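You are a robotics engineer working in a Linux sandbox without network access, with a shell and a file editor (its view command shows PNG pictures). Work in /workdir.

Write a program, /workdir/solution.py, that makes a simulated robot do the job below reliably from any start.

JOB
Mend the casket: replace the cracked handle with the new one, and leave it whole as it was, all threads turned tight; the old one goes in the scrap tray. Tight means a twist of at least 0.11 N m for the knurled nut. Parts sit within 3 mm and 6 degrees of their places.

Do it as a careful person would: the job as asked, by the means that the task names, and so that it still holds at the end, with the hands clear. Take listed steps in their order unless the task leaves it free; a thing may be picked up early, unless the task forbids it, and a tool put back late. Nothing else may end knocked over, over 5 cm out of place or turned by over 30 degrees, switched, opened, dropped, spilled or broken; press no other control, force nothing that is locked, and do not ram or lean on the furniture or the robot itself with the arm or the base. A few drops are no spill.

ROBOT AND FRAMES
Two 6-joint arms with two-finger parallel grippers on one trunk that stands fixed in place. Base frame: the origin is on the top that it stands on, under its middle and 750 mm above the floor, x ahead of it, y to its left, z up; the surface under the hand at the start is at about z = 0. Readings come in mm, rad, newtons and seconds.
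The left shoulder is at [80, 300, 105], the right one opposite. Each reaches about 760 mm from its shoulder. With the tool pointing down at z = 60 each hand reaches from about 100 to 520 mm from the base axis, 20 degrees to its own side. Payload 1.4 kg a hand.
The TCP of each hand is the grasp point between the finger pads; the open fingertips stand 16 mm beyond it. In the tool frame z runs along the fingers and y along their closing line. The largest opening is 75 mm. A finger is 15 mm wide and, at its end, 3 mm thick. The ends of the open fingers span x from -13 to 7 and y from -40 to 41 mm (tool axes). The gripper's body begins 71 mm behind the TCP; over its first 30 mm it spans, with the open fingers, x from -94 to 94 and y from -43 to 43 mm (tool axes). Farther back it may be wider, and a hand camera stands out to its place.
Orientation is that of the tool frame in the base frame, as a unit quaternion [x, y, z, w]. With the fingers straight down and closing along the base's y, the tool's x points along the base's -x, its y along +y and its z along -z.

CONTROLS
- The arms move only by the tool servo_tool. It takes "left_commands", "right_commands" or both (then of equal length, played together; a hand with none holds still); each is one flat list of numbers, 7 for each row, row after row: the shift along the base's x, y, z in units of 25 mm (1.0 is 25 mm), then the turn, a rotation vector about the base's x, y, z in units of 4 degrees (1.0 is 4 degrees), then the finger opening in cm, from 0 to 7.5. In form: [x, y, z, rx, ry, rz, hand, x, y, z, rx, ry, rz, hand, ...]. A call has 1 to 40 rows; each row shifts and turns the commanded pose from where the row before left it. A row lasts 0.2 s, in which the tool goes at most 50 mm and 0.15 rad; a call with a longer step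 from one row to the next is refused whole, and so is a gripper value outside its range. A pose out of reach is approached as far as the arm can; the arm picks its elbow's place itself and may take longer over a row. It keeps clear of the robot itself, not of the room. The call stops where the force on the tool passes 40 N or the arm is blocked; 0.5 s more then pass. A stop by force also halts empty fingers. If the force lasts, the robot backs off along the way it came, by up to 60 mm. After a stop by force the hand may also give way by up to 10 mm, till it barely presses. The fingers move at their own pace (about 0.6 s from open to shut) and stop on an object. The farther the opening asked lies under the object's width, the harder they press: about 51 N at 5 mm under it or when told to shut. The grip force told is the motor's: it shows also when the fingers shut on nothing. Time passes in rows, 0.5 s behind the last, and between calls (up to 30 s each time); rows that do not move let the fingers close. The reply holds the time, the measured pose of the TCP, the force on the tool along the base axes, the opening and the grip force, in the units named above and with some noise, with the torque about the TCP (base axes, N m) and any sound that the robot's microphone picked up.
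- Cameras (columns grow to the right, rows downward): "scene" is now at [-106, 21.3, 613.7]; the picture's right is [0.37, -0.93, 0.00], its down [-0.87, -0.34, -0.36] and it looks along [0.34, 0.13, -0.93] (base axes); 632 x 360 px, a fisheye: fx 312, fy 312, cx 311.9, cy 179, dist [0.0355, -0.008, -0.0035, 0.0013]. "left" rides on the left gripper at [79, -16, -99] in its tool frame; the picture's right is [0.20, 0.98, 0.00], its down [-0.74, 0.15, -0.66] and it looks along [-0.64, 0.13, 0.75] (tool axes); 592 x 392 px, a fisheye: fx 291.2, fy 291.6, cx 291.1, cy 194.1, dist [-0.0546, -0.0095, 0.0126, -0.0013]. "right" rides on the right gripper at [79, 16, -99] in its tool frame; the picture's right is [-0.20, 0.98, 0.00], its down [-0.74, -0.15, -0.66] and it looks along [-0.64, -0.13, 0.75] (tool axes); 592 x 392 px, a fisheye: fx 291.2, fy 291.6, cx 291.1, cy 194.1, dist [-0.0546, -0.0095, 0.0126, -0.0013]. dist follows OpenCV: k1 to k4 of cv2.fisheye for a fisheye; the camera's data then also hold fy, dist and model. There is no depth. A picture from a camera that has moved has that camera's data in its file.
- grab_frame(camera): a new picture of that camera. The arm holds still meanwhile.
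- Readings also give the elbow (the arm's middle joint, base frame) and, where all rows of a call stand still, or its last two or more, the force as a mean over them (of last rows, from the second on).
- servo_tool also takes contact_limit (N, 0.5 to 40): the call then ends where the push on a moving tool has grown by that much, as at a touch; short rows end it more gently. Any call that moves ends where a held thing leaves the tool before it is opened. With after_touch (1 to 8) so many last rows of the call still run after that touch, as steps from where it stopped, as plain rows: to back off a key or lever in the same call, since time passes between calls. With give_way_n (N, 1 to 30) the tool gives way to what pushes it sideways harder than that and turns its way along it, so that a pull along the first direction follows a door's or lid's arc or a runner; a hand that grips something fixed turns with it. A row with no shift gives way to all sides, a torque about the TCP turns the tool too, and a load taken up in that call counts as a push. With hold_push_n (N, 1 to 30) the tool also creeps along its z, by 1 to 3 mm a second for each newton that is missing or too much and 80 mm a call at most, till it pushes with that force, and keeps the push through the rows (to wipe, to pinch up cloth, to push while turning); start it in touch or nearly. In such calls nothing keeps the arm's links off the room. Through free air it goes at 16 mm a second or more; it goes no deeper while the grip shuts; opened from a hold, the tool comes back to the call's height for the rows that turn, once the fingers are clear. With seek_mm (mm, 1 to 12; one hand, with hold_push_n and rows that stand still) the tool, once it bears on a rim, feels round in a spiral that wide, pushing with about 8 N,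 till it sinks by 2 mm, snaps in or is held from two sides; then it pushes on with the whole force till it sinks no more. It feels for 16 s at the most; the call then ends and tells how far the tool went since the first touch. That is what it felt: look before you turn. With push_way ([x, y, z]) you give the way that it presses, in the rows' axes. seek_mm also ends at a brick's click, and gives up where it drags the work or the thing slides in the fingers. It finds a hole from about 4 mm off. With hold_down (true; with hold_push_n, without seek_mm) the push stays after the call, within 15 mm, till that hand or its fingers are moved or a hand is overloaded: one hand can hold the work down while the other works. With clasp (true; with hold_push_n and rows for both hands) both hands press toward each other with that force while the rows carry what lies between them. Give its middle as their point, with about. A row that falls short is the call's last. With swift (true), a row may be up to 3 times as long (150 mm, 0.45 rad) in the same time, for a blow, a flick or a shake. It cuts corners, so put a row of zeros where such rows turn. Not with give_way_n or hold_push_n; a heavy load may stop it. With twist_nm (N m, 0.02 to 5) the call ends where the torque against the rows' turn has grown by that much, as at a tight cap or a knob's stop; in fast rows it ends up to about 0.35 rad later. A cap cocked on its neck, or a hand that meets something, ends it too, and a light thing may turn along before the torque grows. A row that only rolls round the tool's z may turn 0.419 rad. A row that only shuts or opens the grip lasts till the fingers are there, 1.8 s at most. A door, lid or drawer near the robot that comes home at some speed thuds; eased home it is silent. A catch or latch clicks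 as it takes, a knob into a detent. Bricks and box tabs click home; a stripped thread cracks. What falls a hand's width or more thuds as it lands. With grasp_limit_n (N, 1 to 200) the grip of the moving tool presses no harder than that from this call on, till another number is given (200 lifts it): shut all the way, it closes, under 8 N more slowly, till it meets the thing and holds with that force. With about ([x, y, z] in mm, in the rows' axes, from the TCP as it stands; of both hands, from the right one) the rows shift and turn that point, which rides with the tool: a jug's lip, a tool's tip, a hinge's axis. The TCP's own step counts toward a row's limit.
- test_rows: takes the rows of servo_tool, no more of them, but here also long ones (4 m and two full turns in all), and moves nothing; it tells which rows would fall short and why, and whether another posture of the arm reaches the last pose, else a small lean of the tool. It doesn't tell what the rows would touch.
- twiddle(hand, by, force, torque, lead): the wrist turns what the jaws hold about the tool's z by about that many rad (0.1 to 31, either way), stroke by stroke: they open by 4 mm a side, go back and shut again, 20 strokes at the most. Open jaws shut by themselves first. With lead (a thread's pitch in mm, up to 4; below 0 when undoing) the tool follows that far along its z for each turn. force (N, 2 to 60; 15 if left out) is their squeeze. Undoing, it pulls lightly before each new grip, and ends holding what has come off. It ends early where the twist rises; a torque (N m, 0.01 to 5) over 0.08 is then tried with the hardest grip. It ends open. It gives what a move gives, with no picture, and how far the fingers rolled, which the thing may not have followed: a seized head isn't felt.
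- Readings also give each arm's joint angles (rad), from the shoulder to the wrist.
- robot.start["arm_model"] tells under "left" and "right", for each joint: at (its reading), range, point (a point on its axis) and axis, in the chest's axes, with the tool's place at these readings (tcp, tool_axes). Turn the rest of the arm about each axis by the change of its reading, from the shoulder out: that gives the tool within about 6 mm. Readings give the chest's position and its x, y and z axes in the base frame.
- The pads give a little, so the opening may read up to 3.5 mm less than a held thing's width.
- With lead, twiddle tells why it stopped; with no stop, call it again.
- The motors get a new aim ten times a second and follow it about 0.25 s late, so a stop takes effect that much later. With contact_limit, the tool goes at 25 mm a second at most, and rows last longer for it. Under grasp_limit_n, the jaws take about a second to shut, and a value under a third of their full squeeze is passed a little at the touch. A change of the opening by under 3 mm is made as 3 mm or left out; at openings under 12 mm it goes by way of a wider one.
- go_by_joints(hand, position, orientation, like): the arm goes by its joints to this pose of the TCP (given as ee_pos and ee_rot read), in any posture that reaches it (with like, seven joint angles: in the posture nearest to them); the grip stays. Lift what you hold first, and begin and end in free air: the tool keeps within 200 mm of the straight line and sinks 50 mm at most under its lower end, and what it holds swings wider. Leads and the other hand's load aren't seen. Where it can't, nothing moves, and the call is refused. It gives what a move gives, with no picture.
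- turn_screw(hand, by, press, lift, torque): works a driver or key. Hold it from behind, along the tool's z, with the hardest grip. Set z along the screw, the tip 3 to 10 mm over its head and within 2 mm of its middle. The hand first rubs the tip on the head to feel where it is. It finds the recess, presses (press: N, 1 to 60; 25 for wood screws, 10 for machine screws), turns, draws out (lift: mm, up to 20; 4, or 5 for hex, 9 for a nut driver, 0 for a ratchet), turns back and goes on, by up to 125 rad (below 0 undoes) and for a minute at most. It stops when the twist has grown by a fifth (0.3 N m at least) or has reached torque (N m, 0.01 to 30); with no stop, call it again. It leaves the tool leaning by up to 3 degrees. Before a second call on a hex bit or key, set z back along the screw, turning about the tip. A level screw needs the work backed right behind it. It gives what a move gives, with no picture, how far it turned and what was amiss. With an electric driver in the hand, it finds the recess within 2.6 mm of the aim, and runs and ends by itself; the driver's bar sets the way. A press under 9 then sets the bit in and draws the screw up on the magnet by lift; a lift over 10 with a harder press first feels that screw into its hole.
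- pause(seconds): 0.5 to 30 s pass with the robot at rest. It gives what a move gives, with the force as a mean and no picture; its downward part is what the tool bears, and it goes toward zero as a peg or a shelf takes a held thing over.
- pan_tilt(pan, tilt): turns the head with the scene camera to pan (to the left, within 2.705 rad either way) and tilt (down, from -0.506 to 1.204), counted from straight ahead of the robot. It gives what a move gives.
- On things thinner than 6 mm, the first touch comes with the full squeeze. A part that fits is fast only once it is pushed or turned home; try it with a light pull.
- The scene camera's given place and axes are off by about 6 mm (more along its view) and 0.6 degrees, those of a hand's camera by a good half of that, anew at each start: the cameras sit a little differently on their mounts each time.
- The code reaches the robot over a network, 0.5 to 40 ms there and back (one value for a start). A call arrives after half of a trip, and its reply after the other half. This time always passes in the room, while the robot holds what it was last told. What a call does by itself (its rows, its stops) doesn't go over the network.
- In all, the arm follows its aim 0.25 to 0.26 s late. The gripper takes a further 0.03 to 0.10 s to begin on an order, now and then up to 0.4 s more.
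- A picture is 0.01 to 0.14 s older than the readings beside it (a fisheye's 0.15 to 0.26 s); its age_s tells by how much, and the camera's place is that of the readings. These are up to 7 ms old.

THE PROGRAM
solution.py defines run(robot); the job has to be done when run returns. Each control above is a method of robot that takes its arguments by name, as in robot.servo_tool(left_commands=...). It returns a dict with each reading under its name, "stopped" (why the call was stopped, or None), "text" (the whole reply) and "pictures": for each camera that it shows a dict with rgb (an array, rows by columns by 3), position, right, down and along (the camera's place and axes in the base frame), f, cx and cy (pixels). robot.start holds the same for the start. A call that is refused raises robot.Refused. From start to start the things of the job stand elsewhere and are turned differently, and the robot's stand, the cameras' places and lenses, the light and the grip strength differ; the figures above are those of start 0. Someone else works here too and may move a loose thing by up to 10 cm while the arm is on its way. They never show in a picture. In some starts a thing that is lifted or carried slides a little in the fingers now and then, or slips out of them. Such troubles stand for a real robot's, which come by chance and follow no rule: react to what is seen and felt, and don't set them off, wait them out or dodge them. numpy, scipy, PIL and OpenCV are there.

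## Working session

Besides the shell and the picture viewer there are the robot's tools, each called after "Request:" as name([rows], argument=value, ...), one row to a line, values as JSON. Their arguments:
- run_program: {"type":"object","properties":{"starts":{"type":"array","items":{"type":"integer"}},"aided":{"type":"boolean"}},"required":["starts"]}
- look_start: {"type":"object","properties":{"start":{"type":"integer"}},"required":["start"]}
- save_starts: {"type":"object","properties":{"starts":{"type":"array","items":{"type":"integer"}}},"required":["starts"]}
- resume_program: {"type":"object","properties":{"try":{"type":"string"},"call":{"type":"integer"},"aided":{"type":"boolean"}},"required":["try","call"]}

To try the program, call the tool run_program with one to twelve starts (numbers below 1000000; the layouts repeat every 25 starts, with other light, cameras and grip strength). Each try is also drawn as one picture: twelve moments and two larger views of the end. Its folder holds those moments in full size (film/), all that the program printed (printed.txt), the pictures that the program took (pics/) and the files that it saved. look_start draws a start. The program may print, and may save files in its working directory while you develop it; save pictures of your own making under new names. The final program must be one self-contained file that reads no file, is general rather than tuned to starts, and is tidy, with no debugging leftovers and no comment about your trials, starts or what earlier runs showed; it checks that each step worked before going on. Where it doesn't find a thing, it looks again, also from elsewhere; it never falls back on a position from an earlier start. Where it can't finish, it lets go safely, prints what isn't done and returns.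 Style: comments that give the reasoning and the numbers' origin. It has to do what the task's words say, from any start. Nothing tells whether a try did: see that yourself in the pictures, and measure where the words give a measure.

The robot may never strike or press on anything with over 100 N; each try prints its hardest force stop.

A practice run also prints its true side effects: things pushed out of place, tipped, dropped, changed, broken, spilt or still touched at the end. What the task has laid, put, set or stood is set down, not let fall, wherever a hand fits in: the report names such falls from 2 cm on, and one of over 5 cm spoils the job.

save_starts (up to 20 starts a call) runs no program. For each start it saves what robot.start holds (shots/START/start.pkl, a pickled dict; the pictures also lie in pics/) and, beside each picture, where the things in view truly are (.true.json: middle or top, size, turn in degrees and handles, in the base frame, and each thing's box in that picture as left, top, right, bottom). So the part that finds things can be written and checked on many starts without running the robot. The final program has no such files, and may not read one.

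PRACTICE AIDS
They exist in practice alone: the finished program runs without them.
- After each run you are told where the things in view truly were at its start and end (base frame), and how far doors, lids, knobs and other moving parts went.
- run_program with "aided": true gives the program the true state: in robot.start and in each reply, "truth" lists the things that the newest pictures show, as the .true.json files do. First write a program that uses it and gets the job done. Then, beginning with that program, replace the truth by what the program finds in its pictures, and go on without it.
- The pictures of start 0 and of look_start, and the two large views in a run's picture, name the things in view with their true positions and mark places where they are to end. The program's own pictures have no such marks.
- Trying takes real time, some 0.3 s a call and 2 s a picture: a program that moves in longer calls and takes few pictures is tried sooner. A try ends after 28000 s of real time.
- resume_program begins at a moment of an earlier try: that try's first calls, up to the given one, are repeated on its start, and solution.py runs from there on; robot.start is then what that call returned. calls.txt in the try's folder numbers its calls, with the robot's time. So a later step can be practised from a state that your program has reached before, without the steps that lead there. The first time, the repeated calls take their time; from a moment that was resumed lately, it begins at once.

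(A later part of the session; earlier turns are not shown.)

```bash
cd /workdir && sed -n 1,400p src/d_job.py
```

```text
# ---------------------------------------------------------------- the job

PITCH = 1.0       # mm a turn, right-handed
THREAD = 6.0      # turns from a nut's seat to where it rests loose on the stud's tip
HOVER = 112.0     # the fingertips then clear a handle on the lid by 10 mm
TURN = 2 * np.pi


class Disc:
    """A nut or a collar. Its places are those of the middle of its underside, in the casket's frame."""

    def __init__(self, kind, stud):
        self.kind = kind
        # Height; width as the fingers read it; radii at which the flat of its top ends; height of the pinch.
        self.height, self.width, self.face, self.bore, self.pinch = {
            "nut": (13.0, 24.0, 11.2, 4.2, 8.0), "collar": (8.0, 25.7, 12.0, 4.6, 6.5)}[kind]
        self.seat = np.array([stud * STUD_X, 0, LID + TAB + (8 if kind == "nut" else 0)])
        # It waits on the lid, beside the handle: a short, low way, and the seam tells exactly where it is.
        self.shelf = np.array([stud * 50.0, 38 if kind == "nut" else -38, LID])
        self.at = self.seat.copy()

    def on_stud(self):
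        return np.linalg.norm(self.at[:2] - self.seat[:2]) < 3 and self.at[2] > LID + 3


class Job:
    def __init__(self, robot):
        self.robot = robot
        self.arms = [Arm(robot, side) for side in ("left", "right")]
        self.lost = True     # whether the casket has to be looked for
        self.things = {}     # frames of the tray and the handles
        self.shift = np.zeros(3)   # from the head's idea of the base frame to the working arm's
        self.nuts, self.collars = ([Disc(kind, stud) for stud in (1, -1)] for kind in ("nut", "collar"))
        self.held = None     # origin and axes of what is in the fingers, from the pinch point in the tool's axes
        self.rest = None     # a pose at which that could be laid down
        self.view = None     # the last picture of the lid
        self.trail = np.zeros(3)

    # ------------------------------------------------------------ getting about

    @property
    def tracker(self):
        return self.arm.tracker

    def lid(self, point):
        return place(self.tracker.casket, point)

    def leaning(self, pose, arm=None):
        """The pose, with the fingers leaning away from the arm's foot by as much as the wrist needs."""
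        arm, pose = arm or self.arm, np.array(pose, float)
        out = arm.bearing(pose) - pose[3]
        for extra in np.arange(0, 0.8, 0.05):
            leaning = pose + np.r_[0, 0, 0, 0, np.cos(out), np.sin(out)] * extra
            if arm.room(leaning) > 0.06:
                return leaning
        raise Trouble(f"{np.round(pose[:3])} is out of the {arm.side} arm's reach")

    def aloft(self, pose, height):
        """The pose raised to a height; within 165 mm of the arm's foot the wrist would have no room up there."""
        foot = self.arm.points[0, :2]
        radius = np.linalg.norm(pose[:2] - foot)
        return self.leaning(np.r_[foot + (pose[:2] - foot) * max(165 / radius, 1), height, pose[3:]])

    def rise(self, height=HOVER):
        pose = self.arm.pose()
        if pose[2] < height - 6:
            self.arm.move(self.leaning(pose + [0, 0, min(height - pose[2], 30), 0, 0, 0]), self.aloft(pose, height), step=15)

    def travel(self, pose, opening=None, height=HOVER):
        """Goes up, across and down to a pose."""
        self.rise(height)
        above = [self.aloft(pose, height)] if pose[2] < height - 6 else []
        self.arm.move(*above, self.leaning(pose), opening=opening)

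    def park(self, arm):
        """Takes a hand out to its own side, clear of the work and of the head's view."""
        pose, side = arm.pose(), np.sign(arm.points[0, 1])
        away = np.r_[arm.points[0, :2] + [230, 110 * side], 170, 0.45 * side, 0.2, 0]
        if np.linalg.norm(away[:3] - pose[:3]) > 25:
            arm.move(self.leaning(np.r_[pose[:2], max(pose[2], 135), pose[3:]], arm), away)

    def use(self, arm, casket=None):
        """Changes hands, or starts afresh from a rough frame of the casket.

        The lid, seen from two sides, tells the arm's offsets. With them each arm has an idea of the base frame
        of its own, which is consistent but may lie 35 mm aside; all known places are shifted alike.
        """
        if arm is self.arm and casket is None:
            return
        casket = self.tracker.casket.copy() if casket is None else casket
        if arm is not self.arm:
            self.park(self.arm)
        self.arm, self.lost = arm, True
        self.tracker.guess(casket)
        for turn in (0.5, -0.5):
            centre = self.lid([0, 0, 135])
            self.travel(np.r_[centre, arm.bearing(centre) + turn, 0, 0], 75)
            self.fix("first")
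        shift = np.r_[self.tracker.casket[:2] - casket[:2], 0]
        self.things = {name: frame + shift for name, frame in self.things.items()}
        self.shift, self.lost = self.shift + shift, False

    def nearer(self, point):
        """The left hand works, for the tray is on its side, unless the right one is needed for reach."""
        left, right = (np.linalg.norm(point[:2] - arm.points[0, :2]) for arm in self.arms)
        return self.arms[int(left > max(right, 470))]

    def heights(self, points, but=None):
        """How high the casket and what is on it stand under these points, with 2 mm to spare all round."""
        p = local(self.tracker.casket, points)
        z, width, depth = bow(p[:, 0])
        top = np.where(box_distance(p, 112, 60) < 2, LID, -10)
        top = np.where((np.abs(p[:, 1]) < width + 2) & (np.abs(p[:, 0]) < 62), LID + z + depth, top)
        top = np.where(np.hypot(np.abs(p[:, 0]) - STUD_X, p[:, 1]) < 5, STUD_TOP, top)
        for disc in self.nuts + self.collars:
            if disc is not but:
                near = np.linalg.norm(p[:, :2] - disc.at[:2], axis=1) < 15.5
                top = np.where(near, np.maximum(top, disc.at[2] + disc.height), top)
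        return top

    def fouls(self, arm, pose, opening, but=None):
        """How deep the fingers or the gripper's body would stand in the casket or in what is on it."""
        body = np.mgrid[-94:95:47, -43:44:43, -82:-81].reshape(3, -1).T
        points = np.vstack([*arm.fingers(opening), body]) @ tool_axes(*pose[3:]).T + pose[:3]
        return max((self.heights(points, but) - points[:, 2]).max(), 0)

    # ------------------------------------------------------------ seeing

    def survey(self, thing):
        """Looks for a thing with the head's camera, both hands out of the way."""
        for arm in self.arms:
            self.park(arm)
        for pan in (0.0, 0.6, -0.6):
            self.robot.pan_tilt(pan=pan, tilt=1.2)
            self.robot.pause(seconds=0.5)
            view = View(self.robot.grab_frame(camera="scene")["pictures"]["scene"])
            frames = {name: spot(view, name, (280, 110), (200, 360)) for name in ("casket", "tray", "new handle")}
            note("survey", frames)
            if frames[thing] is not None:
                self.things.update({name: frame + self.shift for name, frame in frames.items() if frame is not None})
                return self.things[thing]
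        raise Trouble(f"the {thing} is nowhere to be seen")

    def fix(self, tag="", needed=True):
        """Takes a picture that tells where the hand is over the lid; beside the casket it may not show the lid."""
        self.view = self.arm.look()
        ok = self.tracker.update(self.view)
        report(self, tag, ok)
        if needed and not ok:
            self.lost = True
            raise Trouble("the casket is not where it was")

    def find_casket(self):
        known = self.tracker.casket.copy()
        frame = self.survey("casket")
        for arm in self.arms:
            reply = self.robot.start
            for _ in range(3):
                if arm.eye is None:
                    arm.eye = find_eye(View(reply["pictures"][arm.side]), arm.side, reply)
                if arm.eye is None:   # the fingers may stand out better against another ground
                    arm.move(arm.pose() + [-30, 0, 0, 0.3, 0, 0], opening=75)
                    reply = {**self.robot.pause(seconds=0.5), **self.robot.grab_frame(camera=arm.side)}
            if arm.eye is None:
                raise Trouble(f"the {arm.side} hand's camera doesn't show its fingers")
        # Both ends of the casket look alike; they keep the names that they were first given.
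        self.use(self.nearer(frame), np.r_[frame[:2], known[2] + wrap(2 * (frame[2] - known[2])) / 2])

    def over(self, point, yaw, lean, opening=None, tilt=0.0):
        """Brings the fingers above a point of the casket's frame, checked by a picture."""
        for _ in range(3):
            self.travel(np.r_[self.lid([*point[:2], HOVER]), yaw, lean, tilt], opening)
            self.fix("over", box_distance(point, *STITCH) < 10)
            if np.linalg.norm(self.arm.frame()[0][:2] - self.lid(point)[:2]) < 8:
                return

    def sightings(self, disc, guess, span, need=0.27):
        """The places near a guess at which the last picture shows a disc's like, but for those of the others."""
        def towards(place, height):
            ray = self.lid(place) + height * UP - self.view.pos
            return ray / np.linalg.norm(ray)

        others = [towards(other.at, other.height) for other in self.nuts + self.collars
                  if other is not disc and other.kind == disc.kind]
        places = [local(self.tracker.casket, point) for point in find_discs(self.view, disc, self.lid(guess), span, need)]
        note("sight", disc.kind, np.array(places[:4]).ravel(), find_discs.score)
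        return [at for at in places if all(np.linalg.norm(towards(at, disc.height) - other) > 0.04 for other in others)]

    def sight(self, disc, guess, span):
        """Looks in the last picture for a disc near a place of the casket's frame, and notes where it is."""
        for at in self.sightings(disc, guess, span):
            if guess[2] > LID + 3:
                # On its stud it can only be higher or lower: where the line of sight passes the stud.
                ray = at + disc.height * UP - local(self.tracker.casket, self.view.pos)
                at = at + ray * ((disc.seat - at)[:2] @ ray[:2]) / (ray[:2] @ ray[:2])
                note("on stud", at)
                if np.linalg.norm(at[:2] - disc.seat[:2]) > 2.5 or at[2] < disc.seat[2] - 3:
                    continue
            disc.at = at
            return True
        return False

    def guesses(self, disc):
        """Where a disc may be: where it was last, on its stud, and where pictures from all round show its like."""
        yield disc.at.copy()
        yield disc.seat + 4 * UP
        centre = self.lid([0, 0, 150])
        bearing = self.arm.bearing(centre)
        for ahead, aside, turn in ((-40, 0, 0), (20, 90, -0.6), (20, -90, 0.6), (90, 0, 0), (-100, 0, 0.5)):
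            try:
                self.travel(np.r_[place((*centre[:2], bearing), [ahead, aside, 150]), bearing + turn, 0, 0], 75)
            except Trouble:
                continue
            self.fix("search", False)
            on_lid = [at for at in self.sightings(disc, LID * UP, 115, 0.2) if box_distance(at, *STITCH) < 6]
            beside = [at for at in self.sightings(disc, 0 * UP, 230, 0.2) if 18 < box_distance(at, *STITCH) < 140]
            yield from on_lid[:2] + beside[:2]

    def locate(self, disc):
        """Finds a disc, and leaves the hand above it."""
        self.use(self.nearer(self.tracker.casket))
        for guess in self.guesses(disc):
            if np.linalg.norm(self.lid(guess)[:2] - self.arm.points[0, :2]) < 540:
                self.over(guess, *self.stance(disc, [guess]), 38)
                if self.sight(disc, guess, 9):
                    return
        raise Trouble(f"a {disc.kind} is nowhere to be seen")

    # ------------------------------------------------------------ holding

    def stance(self, disc, places, yaws=(0, 0.3, -0.3, 0.6, -0.6, 0.9, -0.9, 1.3, -1.3)):
        """The yaw and the least lean with which a disc can be held at these places and lifted from them."""
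        arm, points = self.arm, self.lid(places) + disc.pinch * UP
        best = (np.inf,)
        for lean in np.arange(0, 0.56, 0.07):
            for turn in yaws:
                yaw = arm.bearing(points.mean(0)) + turn
                poses = [np.r_[point + 3 * lean * UP, yaw, lean, 0] for point in points]
                cost = 10 * lean + abs(turn)
                if cost < best[0] and min(arm.room(np.r_[pose[:2], z, pose[3:]]) for pose in poses for z in (pose[2], 102)) > 0.07:
                    cost += sum(self.fouls(arm, pose, 38, disc) for pose in poses if np.abs(pose[2] - 83) > 3)
                    best = min(best, (cost, yaw, lean))
        if len(best) == 1:
            raise Trouble(f"a {disc.kind} is out of reach")
        return best[1:]

    def reach_down(self, pose):
        self.arm.move(pose, step=8)
        self.arm.settle(pose, 2.0)

    def shut(self, width, force=200):
        """Closes the fingers on a thing that they should find this wide."""
        self.arm.grip(0, force)
        self.check_grip(width)

    def check_grip(self, width):
        if abs(self.arm.width - width) > 2.2:
            raise Trouble(f"the fingers are {self.arm.width:.0f} mm apart, not {width:.0f}")

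    def hold(self, origin, axes=np.eye(3)):
        """Notes how a thing with this pose lies in the fingers."""
        point, tool = self.arm.frame()
        self.held = tool.T @ (origin - point), tool.T @ axes

    def load(self):
        """The pose of the thing in the fingers."""
        point, tool = self.arm.frame()
        return point + tool @ self.held[0], tool @ self.held[1]

    def carrying(self, origin, turn=0.0):
        """The tool's pose that has the held thing level at origin, turned from how it is now by turn."""
        axes = self.load()[1]
        tool = spin(UP, np.arctan2(axes[1, 0], axes[0, 0]) + turn) @ self.held[1].T
        yaw, pitch, tilt = Rotation.from_matrix(tool @ np.diag([-1.0, 1.0, -1.0])).as_euler("ZYX")
        near = self.arm.pose()[3] + turn
        return np.r_[origin - tool @ self.held[0], near + wrap(yaw - near), -pitch, tilt]

    def touch_down(self):
        """Lowers the held thing until it goes no farther, and lets go."""
        for _ in range(6):
            went = self.arm.sink(3)
            note("touch", round(went, 1), self.arm.force)
            if went < 1.2:
                break
        self.release()

    def release(self):
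        self.arm.send([self.arm.slack()], np.clip(self.arm.width + 13, 36, 75))
        self.held = self.rest = None

    def take(self, disc, yaw, lean):
        """Grips a disc that has just been seen, and sees how it lies in the fingers."""
        point = self.lid(disc.at) + (disc.pinch + 3 * lean) * UP   # leaning fingers reach lower
        if abs(self.arm.pose()[3] - yaw) > 0.1:
            self.over(disc.at, yaw, lean, 38)
        self.reach_down(np.r_[point, yaw, lean, 0])
        self.shut(disc.width)
        self.fix("shut", disc.at[2] > LID - 3)
        if not self.sight(disc, disc.at, 5):
            raise Trouble(f"the {disc.kind} doesn't lie level in the fingers")
        self.hold(self.lid(disc.at))
        note("held", self.held[0])

    def lay(self, disc, turn=0.0):
        """Carries the held disc to its place beside the handle."""
        self.carry(disc, disc.shelf, turn)
        self.arm.move(self.carrying(self.lid(disc.shelf + 3 * UP)), step=8)
        self.fix("above")
        disc.at = np.r_[local(self.tracker.casket, self.load()[0])[:2], LID]
        self.touch_down()

    def shelve(self, disc):
        """Brings a loose disc that has just been found to its place beside the handle, unless it lies there."""
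        if np.linalg.norm(disc.at - disc.shelf) > 9:
            self.take(disc, *self.stance(disc, [disc.at, disc.shelf]))
            self.lay(disc)
            return True
        return False

    def carry(self, disc, target, turn=0.0):
        """Lifts the held disc just clear of all that is in its way and takes it above a place of the casket's frame."""
        start, end = self.load()[0], self.lid(target)
        way = (np.linspace(start, end, 30)[:, None] + circle(14, 0, 12)[0]).reshape(-1, 3)
        height = max(self.heights(way, disc).max(), STUD_TOP) + 6
        if start[2] < height - 2:
            self.arm.move(self.carrying(np.r_[start[:2], height]), step=6)
        self.rest, disc.at = self.carrying(self.lid(disc.shelf), turn), disc.shelf.copy()
        self.arm.move(self.carrying(np.r_[end[:2], height], turn), step=12)
        self.check_grip(disc.width)

    def thread(self, studs, ledge, check):
        """Lowers the held part past a ledge of the studs: their tips, or the tops of their shanks.

        A hole has 0.9 mm of play, and a part that bears on a ledge doesn't slide, for the wrist is softer than
        the friction. So it is lined up in the air, lowered with a light push, and lifted for another go if it
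        stays up; later goes try a little to each side. check() renews how the part lies in the fingers.
        """
        arm, gap = self.arm, 1 + len(studs)
        middle = np.array([np.mean(studs), 0, ledge + gap])

        def state():
            origin, axes = self.load()
            turn = wrap(2 * (self.tracker.casket[2] - np.arctan2(axes[1, 0], axes[0, 0]))) / 2 * (len(studs) - 1)
            return origin + np.outer(studs - middle[0], axes[:, 0]), turn

        off = np.inf
        for attempt, aside in enumerate([*np.zeros((2, 3)), *circle(0.55, 0, 5)[0][[0, 2, 4, 1, 3]], *circle(0.9, 0, 4)[0]]):
            if off > 1.5 or len(studs) > 1:
                pose = self.carrying(self.lid(middle + UP), state()[1])
                arm.move(pose, step=4)
                arm.settle(pose, 3.0, 1.5)
            for _ in range(6):
                self.fix("lining up")
                check()
                holes, turn = state()
                high, way = holes[:, 2].min() - middle[2], arm.descent(holes.mean(0))
                error = self.lid(middle + aside) - holes.mean(0) + (high + gap) * way / way[2]
                note("error", error, round(turn * STUD_X, 2), holes[:, 2], "drift", arm.drift * 1e3)
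                off = np.hypot(*error[:2]) + STUD_X * abs(turn)
                if abs(high) > 1.3:
                    arm.sink(high, holes.mean(0))
                elif off < 0.15 + 0.22 * len(studs):
                    break
                arm.nudge(holes.mean(0), error, turn)
            if off > 1.5:
                continue
            holes = state()[0]
            nearest = min(holes, key=lambda hole: np.linalg.norm(hole - arm.points[1]))
            arm.sink(min(holes[:, 2].max(), nearest[2] + 2) - ledge + 3.0, nearest)
            self.fix("lowered")
            check()
            holes = state()[0]
            note("ledge", ledge, "attempt", attempt, local(self.tracker.casket, holes).ravel())
            if holes[:, 2].max() < ledge - 1.6:
                return
            arm.sink(holes[:, 2].max() - ledge - gap, holes.mean(0))
        raise Trouble("a part doesn't go onto its stud")

    def put_on(self, disc, yaw, lean):
        """Takes a disc from where it lies and lowers it over the tip of its stud."""
        def check():
            self.check_grip(disc.width)
            point = self.load()[0]
            found = find_discs(self.view, disc, point, 4)
            note("in hand", found and self.arm.frame()[1].T @ (found[0] - point), find_discs.score)
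            if not found or np.linalg.norm(found[0] - point) > 1.5:
                raise Trouble(f"the {disc.kind} has slid in the fingers")

        self.take(disc, yaw, lean)
        self.carry(disc, disc.seat)
        self.thread(disc.seat[:1], STUD_TOP, check)
        self.rest, disc.at = None, disc.seat + THREAD * PITCH * UP * (disc.kind == "nut")
        return check

    # ------------------------------------------------------------ the nuts

    def sweep(self, nut):
        """The lean and the widest range of yaw for strokes at a nut."""
        point, also = self.lid(nut.seat + 17 * UP), self.lid([[*nut.seat[:2], 102], [*nut.shelf[:2], 102]])
```

```bash
cd /workdir && sed -n 400,800p src/d_job.py; cat src/z_dev.py; cat show.py
```

```text
        point, also = self.lid(nut.seat + 17 * UP), self.lid([[*nut.seat[:2], 102], [*nut.shelf[:2], 102]])
        yaws = self.arm.bearing(point) + np.arange(-1.8, 1.81, 0.15)
        best, middle = (0,), len(yaws) // 2
        for lean in np.arange(0, 0.5, 0.07):
            free = np.array([self.arm.room([*point, yaw, lean, 0]) > 0.08 for yaw in yaws])
            if free[middle] and all(self.arm.room([*p, yaws[middle], lean, 0]) > 0.07 for p in also):
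                low = yaws[middle - np.r_[free[middle::-1], False].argmin() + 1]
                high = yaws[middle + np.r_[free[middle:], False].argmin() - 1]
                best = max(best, (high - low - 2 * lean, lean, low, high))
        if best[0] <= 0:
            raise Trouble("a nut is out of reach")
        return best[1:]

    def at_nut(self, nut, yaw, lean):
        """The pose for turning a nut. The fingertips stay 4 mm above the collar, which must not turn along."""
        return np.r_[self.lid([*nut.seat[:2], nut.seat[2] + 9.5 + 3 * lean + 0.8 * (nut.at[2] - nut.seat[2])]), yaw, lean, 0]

    def regrip(self, nut, yaw, lean):
        """Lets go of a nut and swings round it to a yaw. The arm trails alike each time, which is learnt."""
        arm, pose = self.arm, self.at_nut(nut, yaw, lean)
        arm.follow([arm.q, *arm.path(arm.pose(), pose + np.r_[self.trail, 0, 0, 0], 30, 0.24)], 35)
        self.held = None
        error = pose[:3] - arm.frame()[0]
        self.trail = np.clip(self.trail + 0.4 * error, -3, 3)
        if abs(error[2]) > 2 or np.linalg.norm(error[:2]) > 3.5:
            arm.settle(pose, 2, 1.2, 2)

    def turn(self, nut, start, end, lean, force, speed=0.24, press=0.0):
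        """Grips a nut with that force and turns it from one yaw to another, following the thread."""
        arm = self.arm
        first = np.r_[self.lid(nut.seat)[:2], arm.pose()[2], start, lean, 0]
        rise = np.clip(nut.at[2] + PITCH * (end - start) / TURN - nut.seat[2], 0, THREAD * PITCH) + nut.seat[2] - nut.at[2]
        path = arm.path(first, first + [0, 0, rise - press, end - start, 0, 0], 30, speed)
        arm.send(arm.lead([arm.q] * (arm.opening > 0) + path), 0, grasp_limit_n=force)
        nut.at[2] += rise
        report(self, f"turned {end - start:.2f} {nut.at[2]:.1f} z{first[2]:.1f} {self.trail}", None)
        self.check_grip(nut.width)

    def turn_gently(self, nut, start, end, lean):
        """A stroke at the top of the thread, slow and with a light push. True if the nut has left the stud even so."""
        if self.held is None:
            self.shut(nut.width, GRIP)
            self.fix("gripped")
            self.hold(self.lid(nut.at))
        self.turn(nut, start, end, lean, GRIP, 0.15, 1.5)
        self.fix("gently")
        return self.load()[0][2] > nut.at[2] + 1.5

    def gauge(self, nut):
        """How many turns a nut stands above its seat, by a picture; good to about half a turn."""
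        self.fix("gauge")
        if not self.sight(nut, np.r_[nut.seat[:2], nut.at[2]], 7) or not nut.on_stud():
            raise Trouble("a nut has left its stud")
        return (nut.at[2] - nut.seat[2]) / PITCH

    def unscrew(self, nut):
        self.locate(nut)
        if not nut.on_stud():
            self.shelve(nut)
            return
        lean, low, high = self.sweep(nut)
        self.over(nut.seat, low, lean, 38)
        self.reach_down(self.at_nut(nut, low, lean))
        self.trail = np.zeros(3)
        done = self.gauge(nut)
        done = done if done > 1 else 0
        nut.at = nut.seat + done * PITCH * UP
        # The thread is to end in the middle of the last stroke, so that a loose nut is never let go.
        left = max((THREAD - done) * TURN - (high - low) / 2, 0)
        for k in range(int(np.ceil(left / (high - low)))):
            angle = min(left, high - low)
            self.regrip(nut, low, lean)
            self.turn(nut, low, low + angle, lean, GRIP)
            left -= angle
            if k % 4 == 3:
                self.fix("turned")
        self.regrip(nut, low, lean)
        if not self.turn_gently(nut, low, high, lean):
            self.arm.sink(-3)   # a short pull tells whether it is off the thread
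            self.fix("pulled")
            if self.load()[0][2] < nut.at[2] + 1.2:
                nut.at[2] -= 1
                raise Trouble("a nut is still on its thread")
        self.lay(nut, (low - high) / 2)

    def screw_on(self, nut):
        self.locate(nut)
        if not nut.on_stud() and self.shelve(nut):
            self.locate(nut)
        lean, low, high = self.sweep(nut)
        self.trail = np.zeros(3)
        if nut.on_stud():
            self.over(nut.seat, high, lean, 38)
            self.reach_down(self.at_nut(nut, high, lean))
            left = self.gauge(nut)
        else:
            yaw, tip = self.stance(nut, [nut.at, nut.seat])
            self.put_on(nut, yaw, tip)
            self.release()
            left = THREAD
        # The fingers slip round the nut at 0.011 N m for each N of grip: a limit that keeps the thread whole.
        # Turning free, the reading stays under 0.1 N m, so close to the seat it is watched step by step.
        for k in range(int((THREAD + 2.5) * TURN / (high - low))):
            self.regrip(nut, high, lean)
            yaw, firm = max(high - max(left - 0.7, 0) * TURN, low), False
            if left > THREAD - 1:
                if self.turn_gently(nut, high, low, lean):
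                    self.lay(nut, (high - low) / 2)
                    raise Trouble("a nut doesn't catch its thread")
            elif yaw < high:
                self.turn(nut, high, yaw, lean, GRIP)
            while yaw > low + 0.1 and not firm:
                self.turn(nut, yaw, max(yaw - 0.4, low), lean, GRIP, 0.15)
                yaw, firm = max(yaw - 0.4, low), self.arm.moment[2] > 0.17
            left -= (high - yaw) / TURN
            if k % 4 == 3:
                self.fix("turned")
            if firm and self.tighten(nut, (low + high) / 2, lean):
                self.release()
                return
        raise Trouble("a nut doesn't get tight")

    def tighten(self, nut, yaw, lean):
        """Takes a fresh grip and turns until the fingers slip; True if the nut bore the twist, down on its seat."""
        self.regrip(nut, yaw + 0.4, lean)
        twists = []
        for start in yaw + 0.4 - 0.16 * np.arange(5):   # the twist swells and ebbs as the knurls pass the pads
            self.turn(nut, start, start - 0.16, lean, GRIP, 0.07)
            twists.append(self.arm.moment[2])
        return max(twists) > 0.26 and self.gauge(nut) < 1.2

    # ------------------------------------------------------------ the collars

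    def remove_collar(self, collar):
        self.locate(collar)
        if collar.on_stud() and collar.at[2] < SHANK + 3:   # a picture doesn't tell its seat from the ledge
            collar.at[2] = collar.seat[2] + 1
        self.shelve(collar)

    def fit_collar(self, collar):
        self.locate(collar)
        if self.shelve(collar):   # found on its stud, it may hang on the ledge; so it starts from the lid again
            self.locate(collar)
        check = self.put_on(collar, *self.stance(collar, [collar.at, collar.seat]))
        self.thread(collar.seat[:1], SHANK, check)
        self.touch_down()

    # ------------------------------------------------------------ the handles

    def plan_carry(self, source, low, targets, high, offsets, leans=np.arange(0, 0.45, 0.1), tilts=(0, 0.12, 0.24)):
        """How to move a handle from a frame and range of heights to the first of the targets that will do.

        Gives the arm, its yaws at both ends, its lean, its tilt, the pinch's offset and the target; or None.
        """
        options = [(abs(lean) + 2 * tilt + 0.35 * side + 0.12 * k, side, lean, sign * tilt, offset)
                   for side in (0, 1) for lean in leans for tilt in tilts for sign in (1, -1) for k, offset in enumerate(offsets)]
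        for _, side, *hold in sorted(set(options)):
            first = self.grasp_yaw(self.arms[side], source, low, *hold)
            for target in targets if first is not None else []:
                second = self.grasp_yaw(self.arms[side], target, high, *hold)
                if second is not None:
                    note("plan", side, np.array([first, second, *hold]), target)
                    return self.arms[side], first, second, *hold, target
        return None

    def plan_renewal(self, found):
        """A plan that takes the new handle to the studs, and True; or, where no one grip can do that, a plan
        that draws it to a free place on the bench first, and False."""
        # Pinched 28 mm towards the camera, the nearer hole lies right under it.
        plan = self.plan_carry(found, (0, 20), [self.tracker.casket], (LID, 92), (-28,))
        if plan is not None:
            return plan, True
        # The left arm has the most room 280 mm from its foot.
        foot, relays = self.arms[0].points[0, :2], []
        for distance, way in itertools.product((60, 90, 120), np.arange(0, TURN, 0.3)):
            relay = np.r_[place((*found[:2], way), [distance, 0, 0])[:2], found[2]]
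            edge = place(relay, rectangle(94, 12, 0, 12)[0])
            if min(box_distance(local(self.tracker.casket, edge), 112, 60).min(),
                   box_distance(local(self.things["tray"], edge), *TRAY[:2]).min()) > 18:
                relays.append((abs(np.linalg.norm(relay[:2] - foot) - 280) + 0.3 * distance, *relay))
        plan = self.plan_carry(found, (0, 8), np.array(sorted(relays)).reshape(-1, 4)[:3, 1:], (0, 8), (0, -28, 28, -46, 46),
                               np.arange(-0.3, 0.7, 0.15), (0, 0.15, 0.3))
        if plan is None:
            raise Trouble("the new handle is out of reach")
        return plan, False

    def grasp_yaw(self, arm, frame, heights, lean, tilt, offset):
        """The better of the two yaws along a handle at which an arm can hold it at these heights, or None."""
        ways = []
        for flip in (0, np.pi):
            yaw = arm.bearing(frame) + wrap(frame[2] + flip - arm.bearing(frame))
            poses = [np.r_[place((*frame[:2], yaw), [offset, 0, z + bow(offset)[0]]), yaw, lean, tilt] for z in heights]
            room = min(map(arm.room, poses))
            if room > 0.07 and (heights[0] >= LID or not self.fouls(arm, poses[0], 36)) and arm.clear(poses[0]):
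                ways.append((min(room, 0.25), -abs(yaw - arm.bearing(frame)), yaw))
        return max(ways)[2] if ways else None

    def find(self, thing, vantages):
        """Measures the tray or the new handle from the first of the poses vantages(frame) that shows it well."""
        for afresh in (False, True):
            if afresh or thing not in self.things:
                if self.held is not None:
                    self.rise(135)
                self.survey(thing)
            for pose in vantages(self.things[thing]):
                self.travel(pose, 75 if self.held is None else None, 125)
                found = measure(self.arm.look(), thing, self.things[thing])
                if found is not None:
                    self.things[thing] = found[:3]
                    return found
        raise Trouble(f"the {thing} can't be made out")

    def behind(self, frame):
        """Poses from which an empty hand sees all of a thing on the bench: the picture ends 79 mm behind the pinch."""
        foot = self.arm.points[0, :2]
        radius = np.clip(np.linalg.norm(frame[:2] - foot) - 60, 110, 400)
        for turn, aside in ((0, 0), (0.5, -0.15), (-0.5, 0.15)):
            bearing = self.arm.bearing(frame) + aside
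            yield np.r_[place((*foot, bearing), [radius, 0, 135]), bearing + turn, 0, 0]

    def scrap(self):
        if "tray" not in self.things:
            self.survey("tray")
        plan = self.plan_carry(self.tracker.casket, (LID, 94), [self.things["tray"]], (4, 40), (0, 14, 28))
        if plan is None:
            raise Trouble("the tray is out of reach")
        arm, yaw, yaw2, lean, tilt, offset, _ = plan
        self.use(arm)
        self.over(np.zeros(3), yaw, lean, 36, tilt)
        yaw += wrap(2 * (self.tracker.casket[2] - yaw)) / 2
        pose = np.r_[place((*self.tracker.casket[:2], yaw), [offset, 0, LID + bow(offset)[0] - 1]), yaw, lean, tilt]
        self.reach_down(pose)
        self.shut(18.2)
        self.hold(self.lid([0, 0, LID]), spin(UP, yaw))
        arm.move(pose + [0, 0, 32, 0, 0, 0], step=6)
        self.fix("old lifted")
        self.check_grip(18.2)

        def beside(frame):
            """The handle hides the middle of the picture, so the tray is looked at from one side."""
            yaw = yaw2 + wrap(2 * (frame[2] - yaw2)) / 2
            side = np.sign(local((*frame[:2], yaw), self.lid([0, 0, 0]))[1])
            return [np.r_[place((*frame[:2], yaw), [x, y * side, 130]), yaw, lean, tilt] for x, y in ((0, 75), (-40, 90), (0, -75))]

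        for _ in range(3):
            tray = self.find("tray", beside)[:3]
            axes = self.load()[1]
            turn = wrap(2 * (tray[2] - np.arctan2(axes[1, 0], axes[0, 0]))) / 2
            self.rest = self.carrying(np.r_[tray[:2], 4], turn)
            self.travel(self.rest + [0, 0, 40, 0, 0, 0], height=125)
            frame, sides, _ = fit_tray(arm.look(), tray)
            note("tray close", frame, sides)
            if sides > 0.6 and np.linalg.norm(frame[:2] - tray[:2]) < 12:
                break
        else:
            raise Trouble("the tray keeps moving")
        self.check_grip(18.2)
        self.reach_down(self.carrying(np.r_[frame[:2], 8], frame[2] - tray[2]))
        self.touch_down()
        self.rise(125)

    def take_new(self):
        """Grips the new handle. Gives the turn that lines it up with the studs, or None if it was only moved."""
        found = self.find("new handle", self.behind)
        for _ in range(4):
            (arm, yaw, yaw2, lean, tilt, offset, relay), direct = self.plan_renewal(found)
            if arm is not self.arm:
                self.use(arm)
                found = self.find("new handle", self.behind)
                continue
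            # A last look from just above it, for it may have been moved meanwhile.
            self.travel(np.r_[place((*found[:2], yaw), [offset, 0, found[3] + 58]), yaw, lean, tilt], 60, 125)
            before, found = found, measure(arm.look(), "new handle", found)
            if found is None:
                found = self.find("new handle", self.behind)
            elif np.linalg.norm(found[:2] - before[:2]) < 15 and abs(wrap(2 * (found[2] - yaw))) < 0.3:
                break
            self.things["new handle"] = found[:3]
        else:
            raise Trouble("the new handle keeps moving")
        yaw += wrap(2 * (found[2] - yaw)) / 2
        arm.grip(40)
        self.reach_down(np.r_[place((*found[:2], yaw), [offset, 0, found[3] + bow(offset)[0]]), yaw, lean, tilt])
        self.hold(np.r_[found[:2], found[3]], spin(UP, yaw))
        self.shut(18.2)
        if direct:
            self.view = arm.look()
            self.check_handle()
            return yaw2 - yaw
        arm.move(self.carrying(self.load()[0] + 6 * UP), self.carrying(np.r_[relay[:2], found[3] + 5]), step=8)
        self.things["new handle"] = relay
        self.touch_down()
        return None

    def renew(self):
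        self.use(self.nearer(self.tracker.casket))
        for _ in range(3):
            turn = self.take_new()
            if turn is not None:
                break
        else:
            raise Trouble("the new handle stays out of reach")
        arm, pose = self.arm, self.arm.pose()
        self.rest = self.carrying(self.load()[0])
        lifted = self.aloft(pose, 122)
        lifted[2] += 120 * np.linalg.norm(lifted[4:] - pose[4:])   # leaning farther dips one end
        arm.move(self.leaning(pose + [0, 0, 25, 0, 0, 0]), step=10)
        arm.move(self.leaning(lifted), self.carrying(self.lid([0, 0, 95]), turn))
        self.fix("handle over")
        self.check_handle()
        for ledge in (STUD_TOP, SHANK):
            self.thread(np.array([-STUD_X, STUD_X]), ledge, self.check_handle)
            self.rest = None
        arm.move(self.carrying(self.lid([0, 0, LID + 1])), step=3)
        self.touch_down()
        self.rise()
        self.fix("handle left")

    def check_handle(self):
        """Renews from the last picture how the new handle lies in the fingers."""
        self.check_grip(18.2)
        origin, axes, share = fit_handle(self.view, *self.load(), [3, 1, 3, 0.04, 0.03, 0.02], (6, 3, 2))
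        if share < 0.6:
            raise Trouble("the new handle has slid in the fingers")
        self.hold(origin, axes)
        note("in hand", self.held[0], rotvec(self.held[1] @ np.diag([-1, 1, -1])) * 57.3, round(share, 2))

    # ------------------------------------------------------------ the whole

    def let_go(self):
        """Lays down whatever is in the fingers and lifts them clear."""
        try:
            if self.arm.opening == 0 and self.arm.width > 10:
                if self.rest is not None:
                    self.travel(self.rest + [0, 0, 4, 0, 0, 0], height=max(self.arm.pose()[2], 104))
                self.touch_down()
        finally:
            self.release()
            self.rise(125)
            self.arm.anchor()

    def attempt(self, step, *parts):
        """Does a step, starting over from a fresh look whenever it goes wrong."""
        for _ in range(TRIES):
            try:
                if self.lost:
                    self.find_casket()
                step(*parts)
                return True
            except (Trouble, self.robot.Refused) as trouble:
                print(f"Trouble: {trouble}")
            try:
                self.let_go()
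            except (Trouble, self.robot.Refused) as trouble:
                print(f"Trouble in letting go: {trouble}")
        return False

    def steps(self):
        return [("finding the casket", lambda: None),
                *[("unscrewing a nut", self.unscrew, nut) for nut in self.nuts],
                *[("taking off a collar", self.remove_collar, collar) for collar in self.collars[::-1]],
                ("scrapping the cracked handle", self.scrap),
                ("fitting the new handle", self.renew),
                *[("putting back a collar", self.fit_collar, collar) for collar in self.collars],
                *[("tightening a nut", self.screw_on, nut) for nut in self.nuts[::-1]],
                ("clearing the hands", lambda: self.park(self.arm))]


GRIP = 30
TRIES = 3
import pickle, time, traceback, os, sys
np.set_printoptions(precision=2, suppress=True, linewidth=250)
class Logged:
    def __init__(s, robot):
        s._r = robot; s.log = [('start', {}, {k: v for k, v in robot.start.items()})]; s.start = robot.start; s.Refused = robot.Refused
    def __getattr__(s, name):
        f = getattr(s._r, name)
        def g(**kw):
            t = time.time(); r = f(**kw); s.log.append((name, kw, dict(r, real=time.time() - t)))
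            if 'heard' in r['text'] or 'sound' in r['text']: print('SOUND', len(s.log) - 1, [l for l in r['text'].split('\n') if 'heard' in l or 'sound' in l])
            return r
        return g
def note(*a): print('   ', *a)
def report(job, tag, ok):
    a, T = job.arm, job.tracker
    tr = [t for t in a.reply.get('truth', []) if 'centre' in t]
    c = [t for t in tr if t['name'] == 'green casket']
    s = ''
    if c:
        f = [*c[0]['centre'][:2], T.casket[2] + wrap(2 * (np.radians(c[0]['yaw']) - T.casket[2])) / 2]
        s = f"cask {c[0]['centre']} {c[0]['yaw']} {c[0]['tilt']} " + ' '.join(f"{t['name'].split()[0 if 'handle' in t['name'][4:] else 1][:3]}{local(f, t['centre']).round().astype(int)}{t['yaw']:.0f}/{t['tilt']}" for t in tr if t['name'] in ('knurled nut', 'handle collar', 'cracked handle', 'new handle') and np.linalg.norm(t['centre'][:2] - a.frame()[0][:2]) < 33)
    print(f"{len(job.robot.log) - 1 + job.base} t{a.reply['time_s']:.0f} {tag}", '' if ok is None else (bool(ok), *np.round(T.quality).astype(int).tolist()), 'pinch', local(T.casket, a.frame()[0]).round(1), 'w', a.width, 'F', a.force, 'Mz', a.moment[2], s)
    if ok is not None:
        job.robot.log[-1][2]['meta'] = dict(tag=tag, casket=T.casket.copy(), offsets=a.offsets.copy(), q=a.q.copy(), width=a.width, eye=a.eye, truth=tr, side=a.side, held=job.held)
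def dump(job, k):
    st = dict(k=k, calls=len(job.robot.log) - 1 + job.base, start=job.start0, things=job.things, discs=[d.at for d in job.nuts + job.collars], shift=job.shift,
              arms=[(a.eye, a.offsets, a.aim, a.opening, a.tracker.last, a.drift, a.band, a.tracker.state, a.tracker.cov) for a in job.arms], side=job.arms.index(job.arm))
    pickle.dump(st, open(f'state{k}.pkl', 'wb')); print('== step', k, 'done at call', st['calls'])
def run(robot):
    robot = Logged(robot); first = 0; t0 = time.time(); out = sys.stdout; sys.stdout = open('dev.txt', 'w', buffering=1)
    try:
        if RESUME:
            st = pickle.load(open(RESUME, 'rb')); now = robot.start; robot.start = st['start']
            job = Job(robot); job.things = st['things']; job.shift = st['shift']; job.lost = False
            for d, at in zip(job.nuts + job.collars, st['discs']): d.at = at
            now = robot.pause(seconds=0.5)
            for a, v in zip(job.arms, st['arms']):
                a.eye, a.offsets, a.aim, a.opening, a.tracker.last, a.drift, a.band, a.tracker.state, a.tracker.cov = v; a.read(now)
            job.arm = job.arms[st['side']]; first = st['k'] + 1; job.base = st['calls']
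        else:
            job = Job(robot); job.base = 0
        job.start0 = robot.start
        for k, (name, f, *args) in enumerate(job.steps()):
            if first <= k <= LAST:
                if not job.attempt(f, *args): print('FAILED', k, name); break
                dump(job, k)
        if 'extra' in globals(): extra(job)
    except Exception: traceback.print_exc(file=sys.stdout)
    pickle.dump(robot.log, open('log.pkl', 'wb'))
    print('real', round(time.time() - t0), 'cpu', round(time.process_time()), 'calls', len(robot.log)); sys.stdout.close(); sys.stdout = out
    lines = open('dev.txt').readlines(); print(''.join([l[:110].rstrip() + '\n' for l in lines if l.startswith(('Trouble', 'SOUND', 'FAILED', 'Traceback'))][:8] + lines[-2:])[-700:])
import sys,glob,re
# show.py run from_step to_step
t=open(glob.glob(f'runs/{sys.argv[1]}*/dev.txt')[0] if not glob.glob(f'runs/{sys.argv[1]}/dev.txt') else f'runs/{sys.argv[1]}/dev.txt').read().split('\n')
a,b=int(sys.argv[2]),int(sys.argv[3]); k=0
for l in t:
    if a<=k<=b and not re.match(r'(left|right|chest|head|time)[_ ]',l):
        l=re.sub(r'cask \[(\S+)\.0, (\S+)\.0, (\S+)\.0\]',r'c\1,\2,\3',l); l=re.sub(r'\[ +','[',l); l=re.sub(r' +',' ',l); l=l.replace('True, ','').replace('pinch ','').replace('None ','').replace(', ',' ')
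        if len(sys.argv)<5 or re.search(sys.argv[4],l): print(l[:230])
    m=re.match(r'== step (\d+)',l)
    if m: k=int(m.group(1))+1
```

```bash
cd /workdir && cat an40.py; echo ------; cat an43.py; echo -----; cat dev.py; ls runs | tail -30
```

```text
from dev import *
import sys
def check(v,a,held,slide):
    point,tool=a.frame(); origin,axes=point+tool@held[0],tool@held[1]
    pivot=axes.T@(point-origin); fits=[]
    for pitch in (0,0.08,-0.08,0.16,-0.16):
        ax=axes@spin((0,1,0),pitch)
        fits.append(fit_handle(v,point-ax@pivot,ax,[slide,slide,slide,.04,.05,.02],(6,3),pivot))
        if fits[-1][2]>0.75: break
    o,ax,sh=max(fits,key=lambda f:f[2])
    return (tool.T@(o-point),tool.T@ax),o,ax,sh,len(fits)
for run in sys.argv[1:]:
    held=None; rows=[]
    for i,m,v,a in metas(run):
        if m['tag']=='handle over': held=m['held']
        if held is not None and m['width']<20 and m['tag'] in('handle over','lining up','lowered'):
            v=v()
            held,o,ax,sh,n=check(v,a,held,2 if m['tag']=='handle over' else 0.02)
            bad=[check(v,a,(held[0]+d,held[1]),0.02)[3] for d in ([1,0,0],[3,0,0],[0,0,3])]
            t=[t for t in m['truth'] if t['name']=='new handle']
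            hole=held[0]+held[1]@[-80,0,5]
            rows.append([i,*hole,sh,n,np.degrees(np.arccos(ax[2,2])),t[0]['tilt'] if t else -1,(o+17.5*ax[:,2])[2]-t[0]['centre'][2] if t else 0,*bad])
    rows=np.array(rows)
    if len(rows):
        print(run,len(rows),'min share',rows[:,4].min().round(2),'z',rows[:,8].mean().round(2)); 
        for r in rows[sorted(set([0,len(rows)//2,len(rows)-1]))]: print('   ',int(r[0]),r[1:4].round(1),r[4:].round(2))
------
from dev import *
st=pickle.load(open('runs/021_start7/state5.pkl','rb'))
job=Job(Fake(st['start']))
for a,v in zip(job.arms,st['arms']): a.eye,a.offsets,a.aim,a.opening,a.tracker.last,a.drift,a.band,a.tracker.state,a.tracker.cov=v
job.things=st['things']; print(job.things, job.arm.offsets, job.tracker.casket)
found=np.array([150.,264.5,1.41,0.7])
log=load('021_start7')
import collections
c=collections.Counter(); 
T=[(kw,r['text']) for n,kw,r in log if n=='test_rows']
print(len(T), collections.Counter((list(k)[0],'short' in t) for k,t in T))
print([t for k,t in T if 'short' in t and 'left_commands' in k][5][:500])
print([t for k,t in T if 'short' in t and 'right_commands' in k][:1])
foot=job.arms[0].points[0,:2]; relays=[]
for distance, way in itertools.product((60, 90, 120), np.arange(0, TURN, 0.3)):
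    relay = np.r_[place((*found[:2], way), [distance, 0, 0])[:2], found[2]]
    edge = place(relay, rectangle(94, 12, 0, 12)[0])
    if min(box_distance(local(job.tracker.casket, edge), 112, 60).min(),box_distance(local(job.things["tray"], edge), *TRAY[:2]).min()) > 18:
        relays.append((abs(np.linalg.norm(relay[:2] - foot) - 280) + 0.3 * distance, *relay))
print(np.array(sorted(relays))[:5])
for off in (0,28,46,60):
  for lean in (-0.3,-.15,0,0.15):
    print(off,lean,[round(job.arms[0].room(np.r_[place((*found[:2],found[2]-np.pi),[off,0,bow(off)[0]]),found[2]-np.pi,lean,tilt]),2) for tilt in (-.45,-.3,-.15,0,.15,.3)])
for off in (0,-28,-46):
  print('R',off,[round(job.arms[1].room(np.r_[place((*found[:2],found[2]),[off,0,bow(off)[0]]),found[2],lean,0]),2) for lean in (0,.15,.3,.45,.6)])
-----
import pickle, json, sys, types, glob, os, time
src=''.join(open('/workdir/src/'+f).read() for f in sorted(os.listdir('/workdir/src')) if f[0] in 'abcdefgh' and f.endswith('.py'))
note=lambda *a: None
exec(compile(src,'sol','exec'))
np.set_printoptions(precision=2, suppress=True, linewidth=200)
class Fake:
    def __init__(s,start): s.start=start
def load(run):
    return pickle.load(open(f'/workdir/runs/{run}/log.pkl','rb'))
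def draw(view,pts,sc=2,col=(255,0,255),im=None):
    if im is None: im=cv2.resize(view.rgb[...,::-1].astype(np.uint8),None,fx=sc,fy=sc,interpolation=cv2.INTER_CUBIC)
    for p in view.pixels(pts).reshape(-1,2):
        cv2.circle(im,(int(round((p[0]+.5)*sc-.5)),int(round((p[1]+.5)*sc-.5))),1,col,-1)
    return im
def metas(run, every=False):
    """yields index, meta, view getter, arm"""
    log=load(run); arms={s:Arm(Fake(log[0][2]),s) for s in ('left','right')}; m=None
    for i,(n,kw,r) in enumerate(log):
        if n=='grab_frame' and kw['camera']!='scene' and ('meta' in r or every and m):
            if 'meta' in r:
                m=r['meta']; a=arms[m['side']]; a.q,a.offsets,a.eye,a.width=m['q'],m['offsets'],m['eye'],m['width']
            else: a.read(log[i-1][2]); m=dict(m,tag='-',truth=[t for t in r.get('truth',[]) if 'centre' in t])
            yield i,m,(lambda r=r,a=a,m=m: _v(r,a,m)),a
def _v(r,a,m):
    v=View(r['pictures'][m['side']]); a.mount(v,a.offsets); a.mask(v); return v
016_start3
016_start41
016_start9
017_start0
018_start35
018_start4
019_start0
020_start10
020_start20
020_start21
020_start23
020_start3
020_start41
020_start7
020_start9
021_start100
021_start101
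021_start102
021_start105
021_start106
021_start108
021_start111
021_start112
021_start113
021_start20
021_start23
021_start7
022_start105
022_start23
023_start23
```

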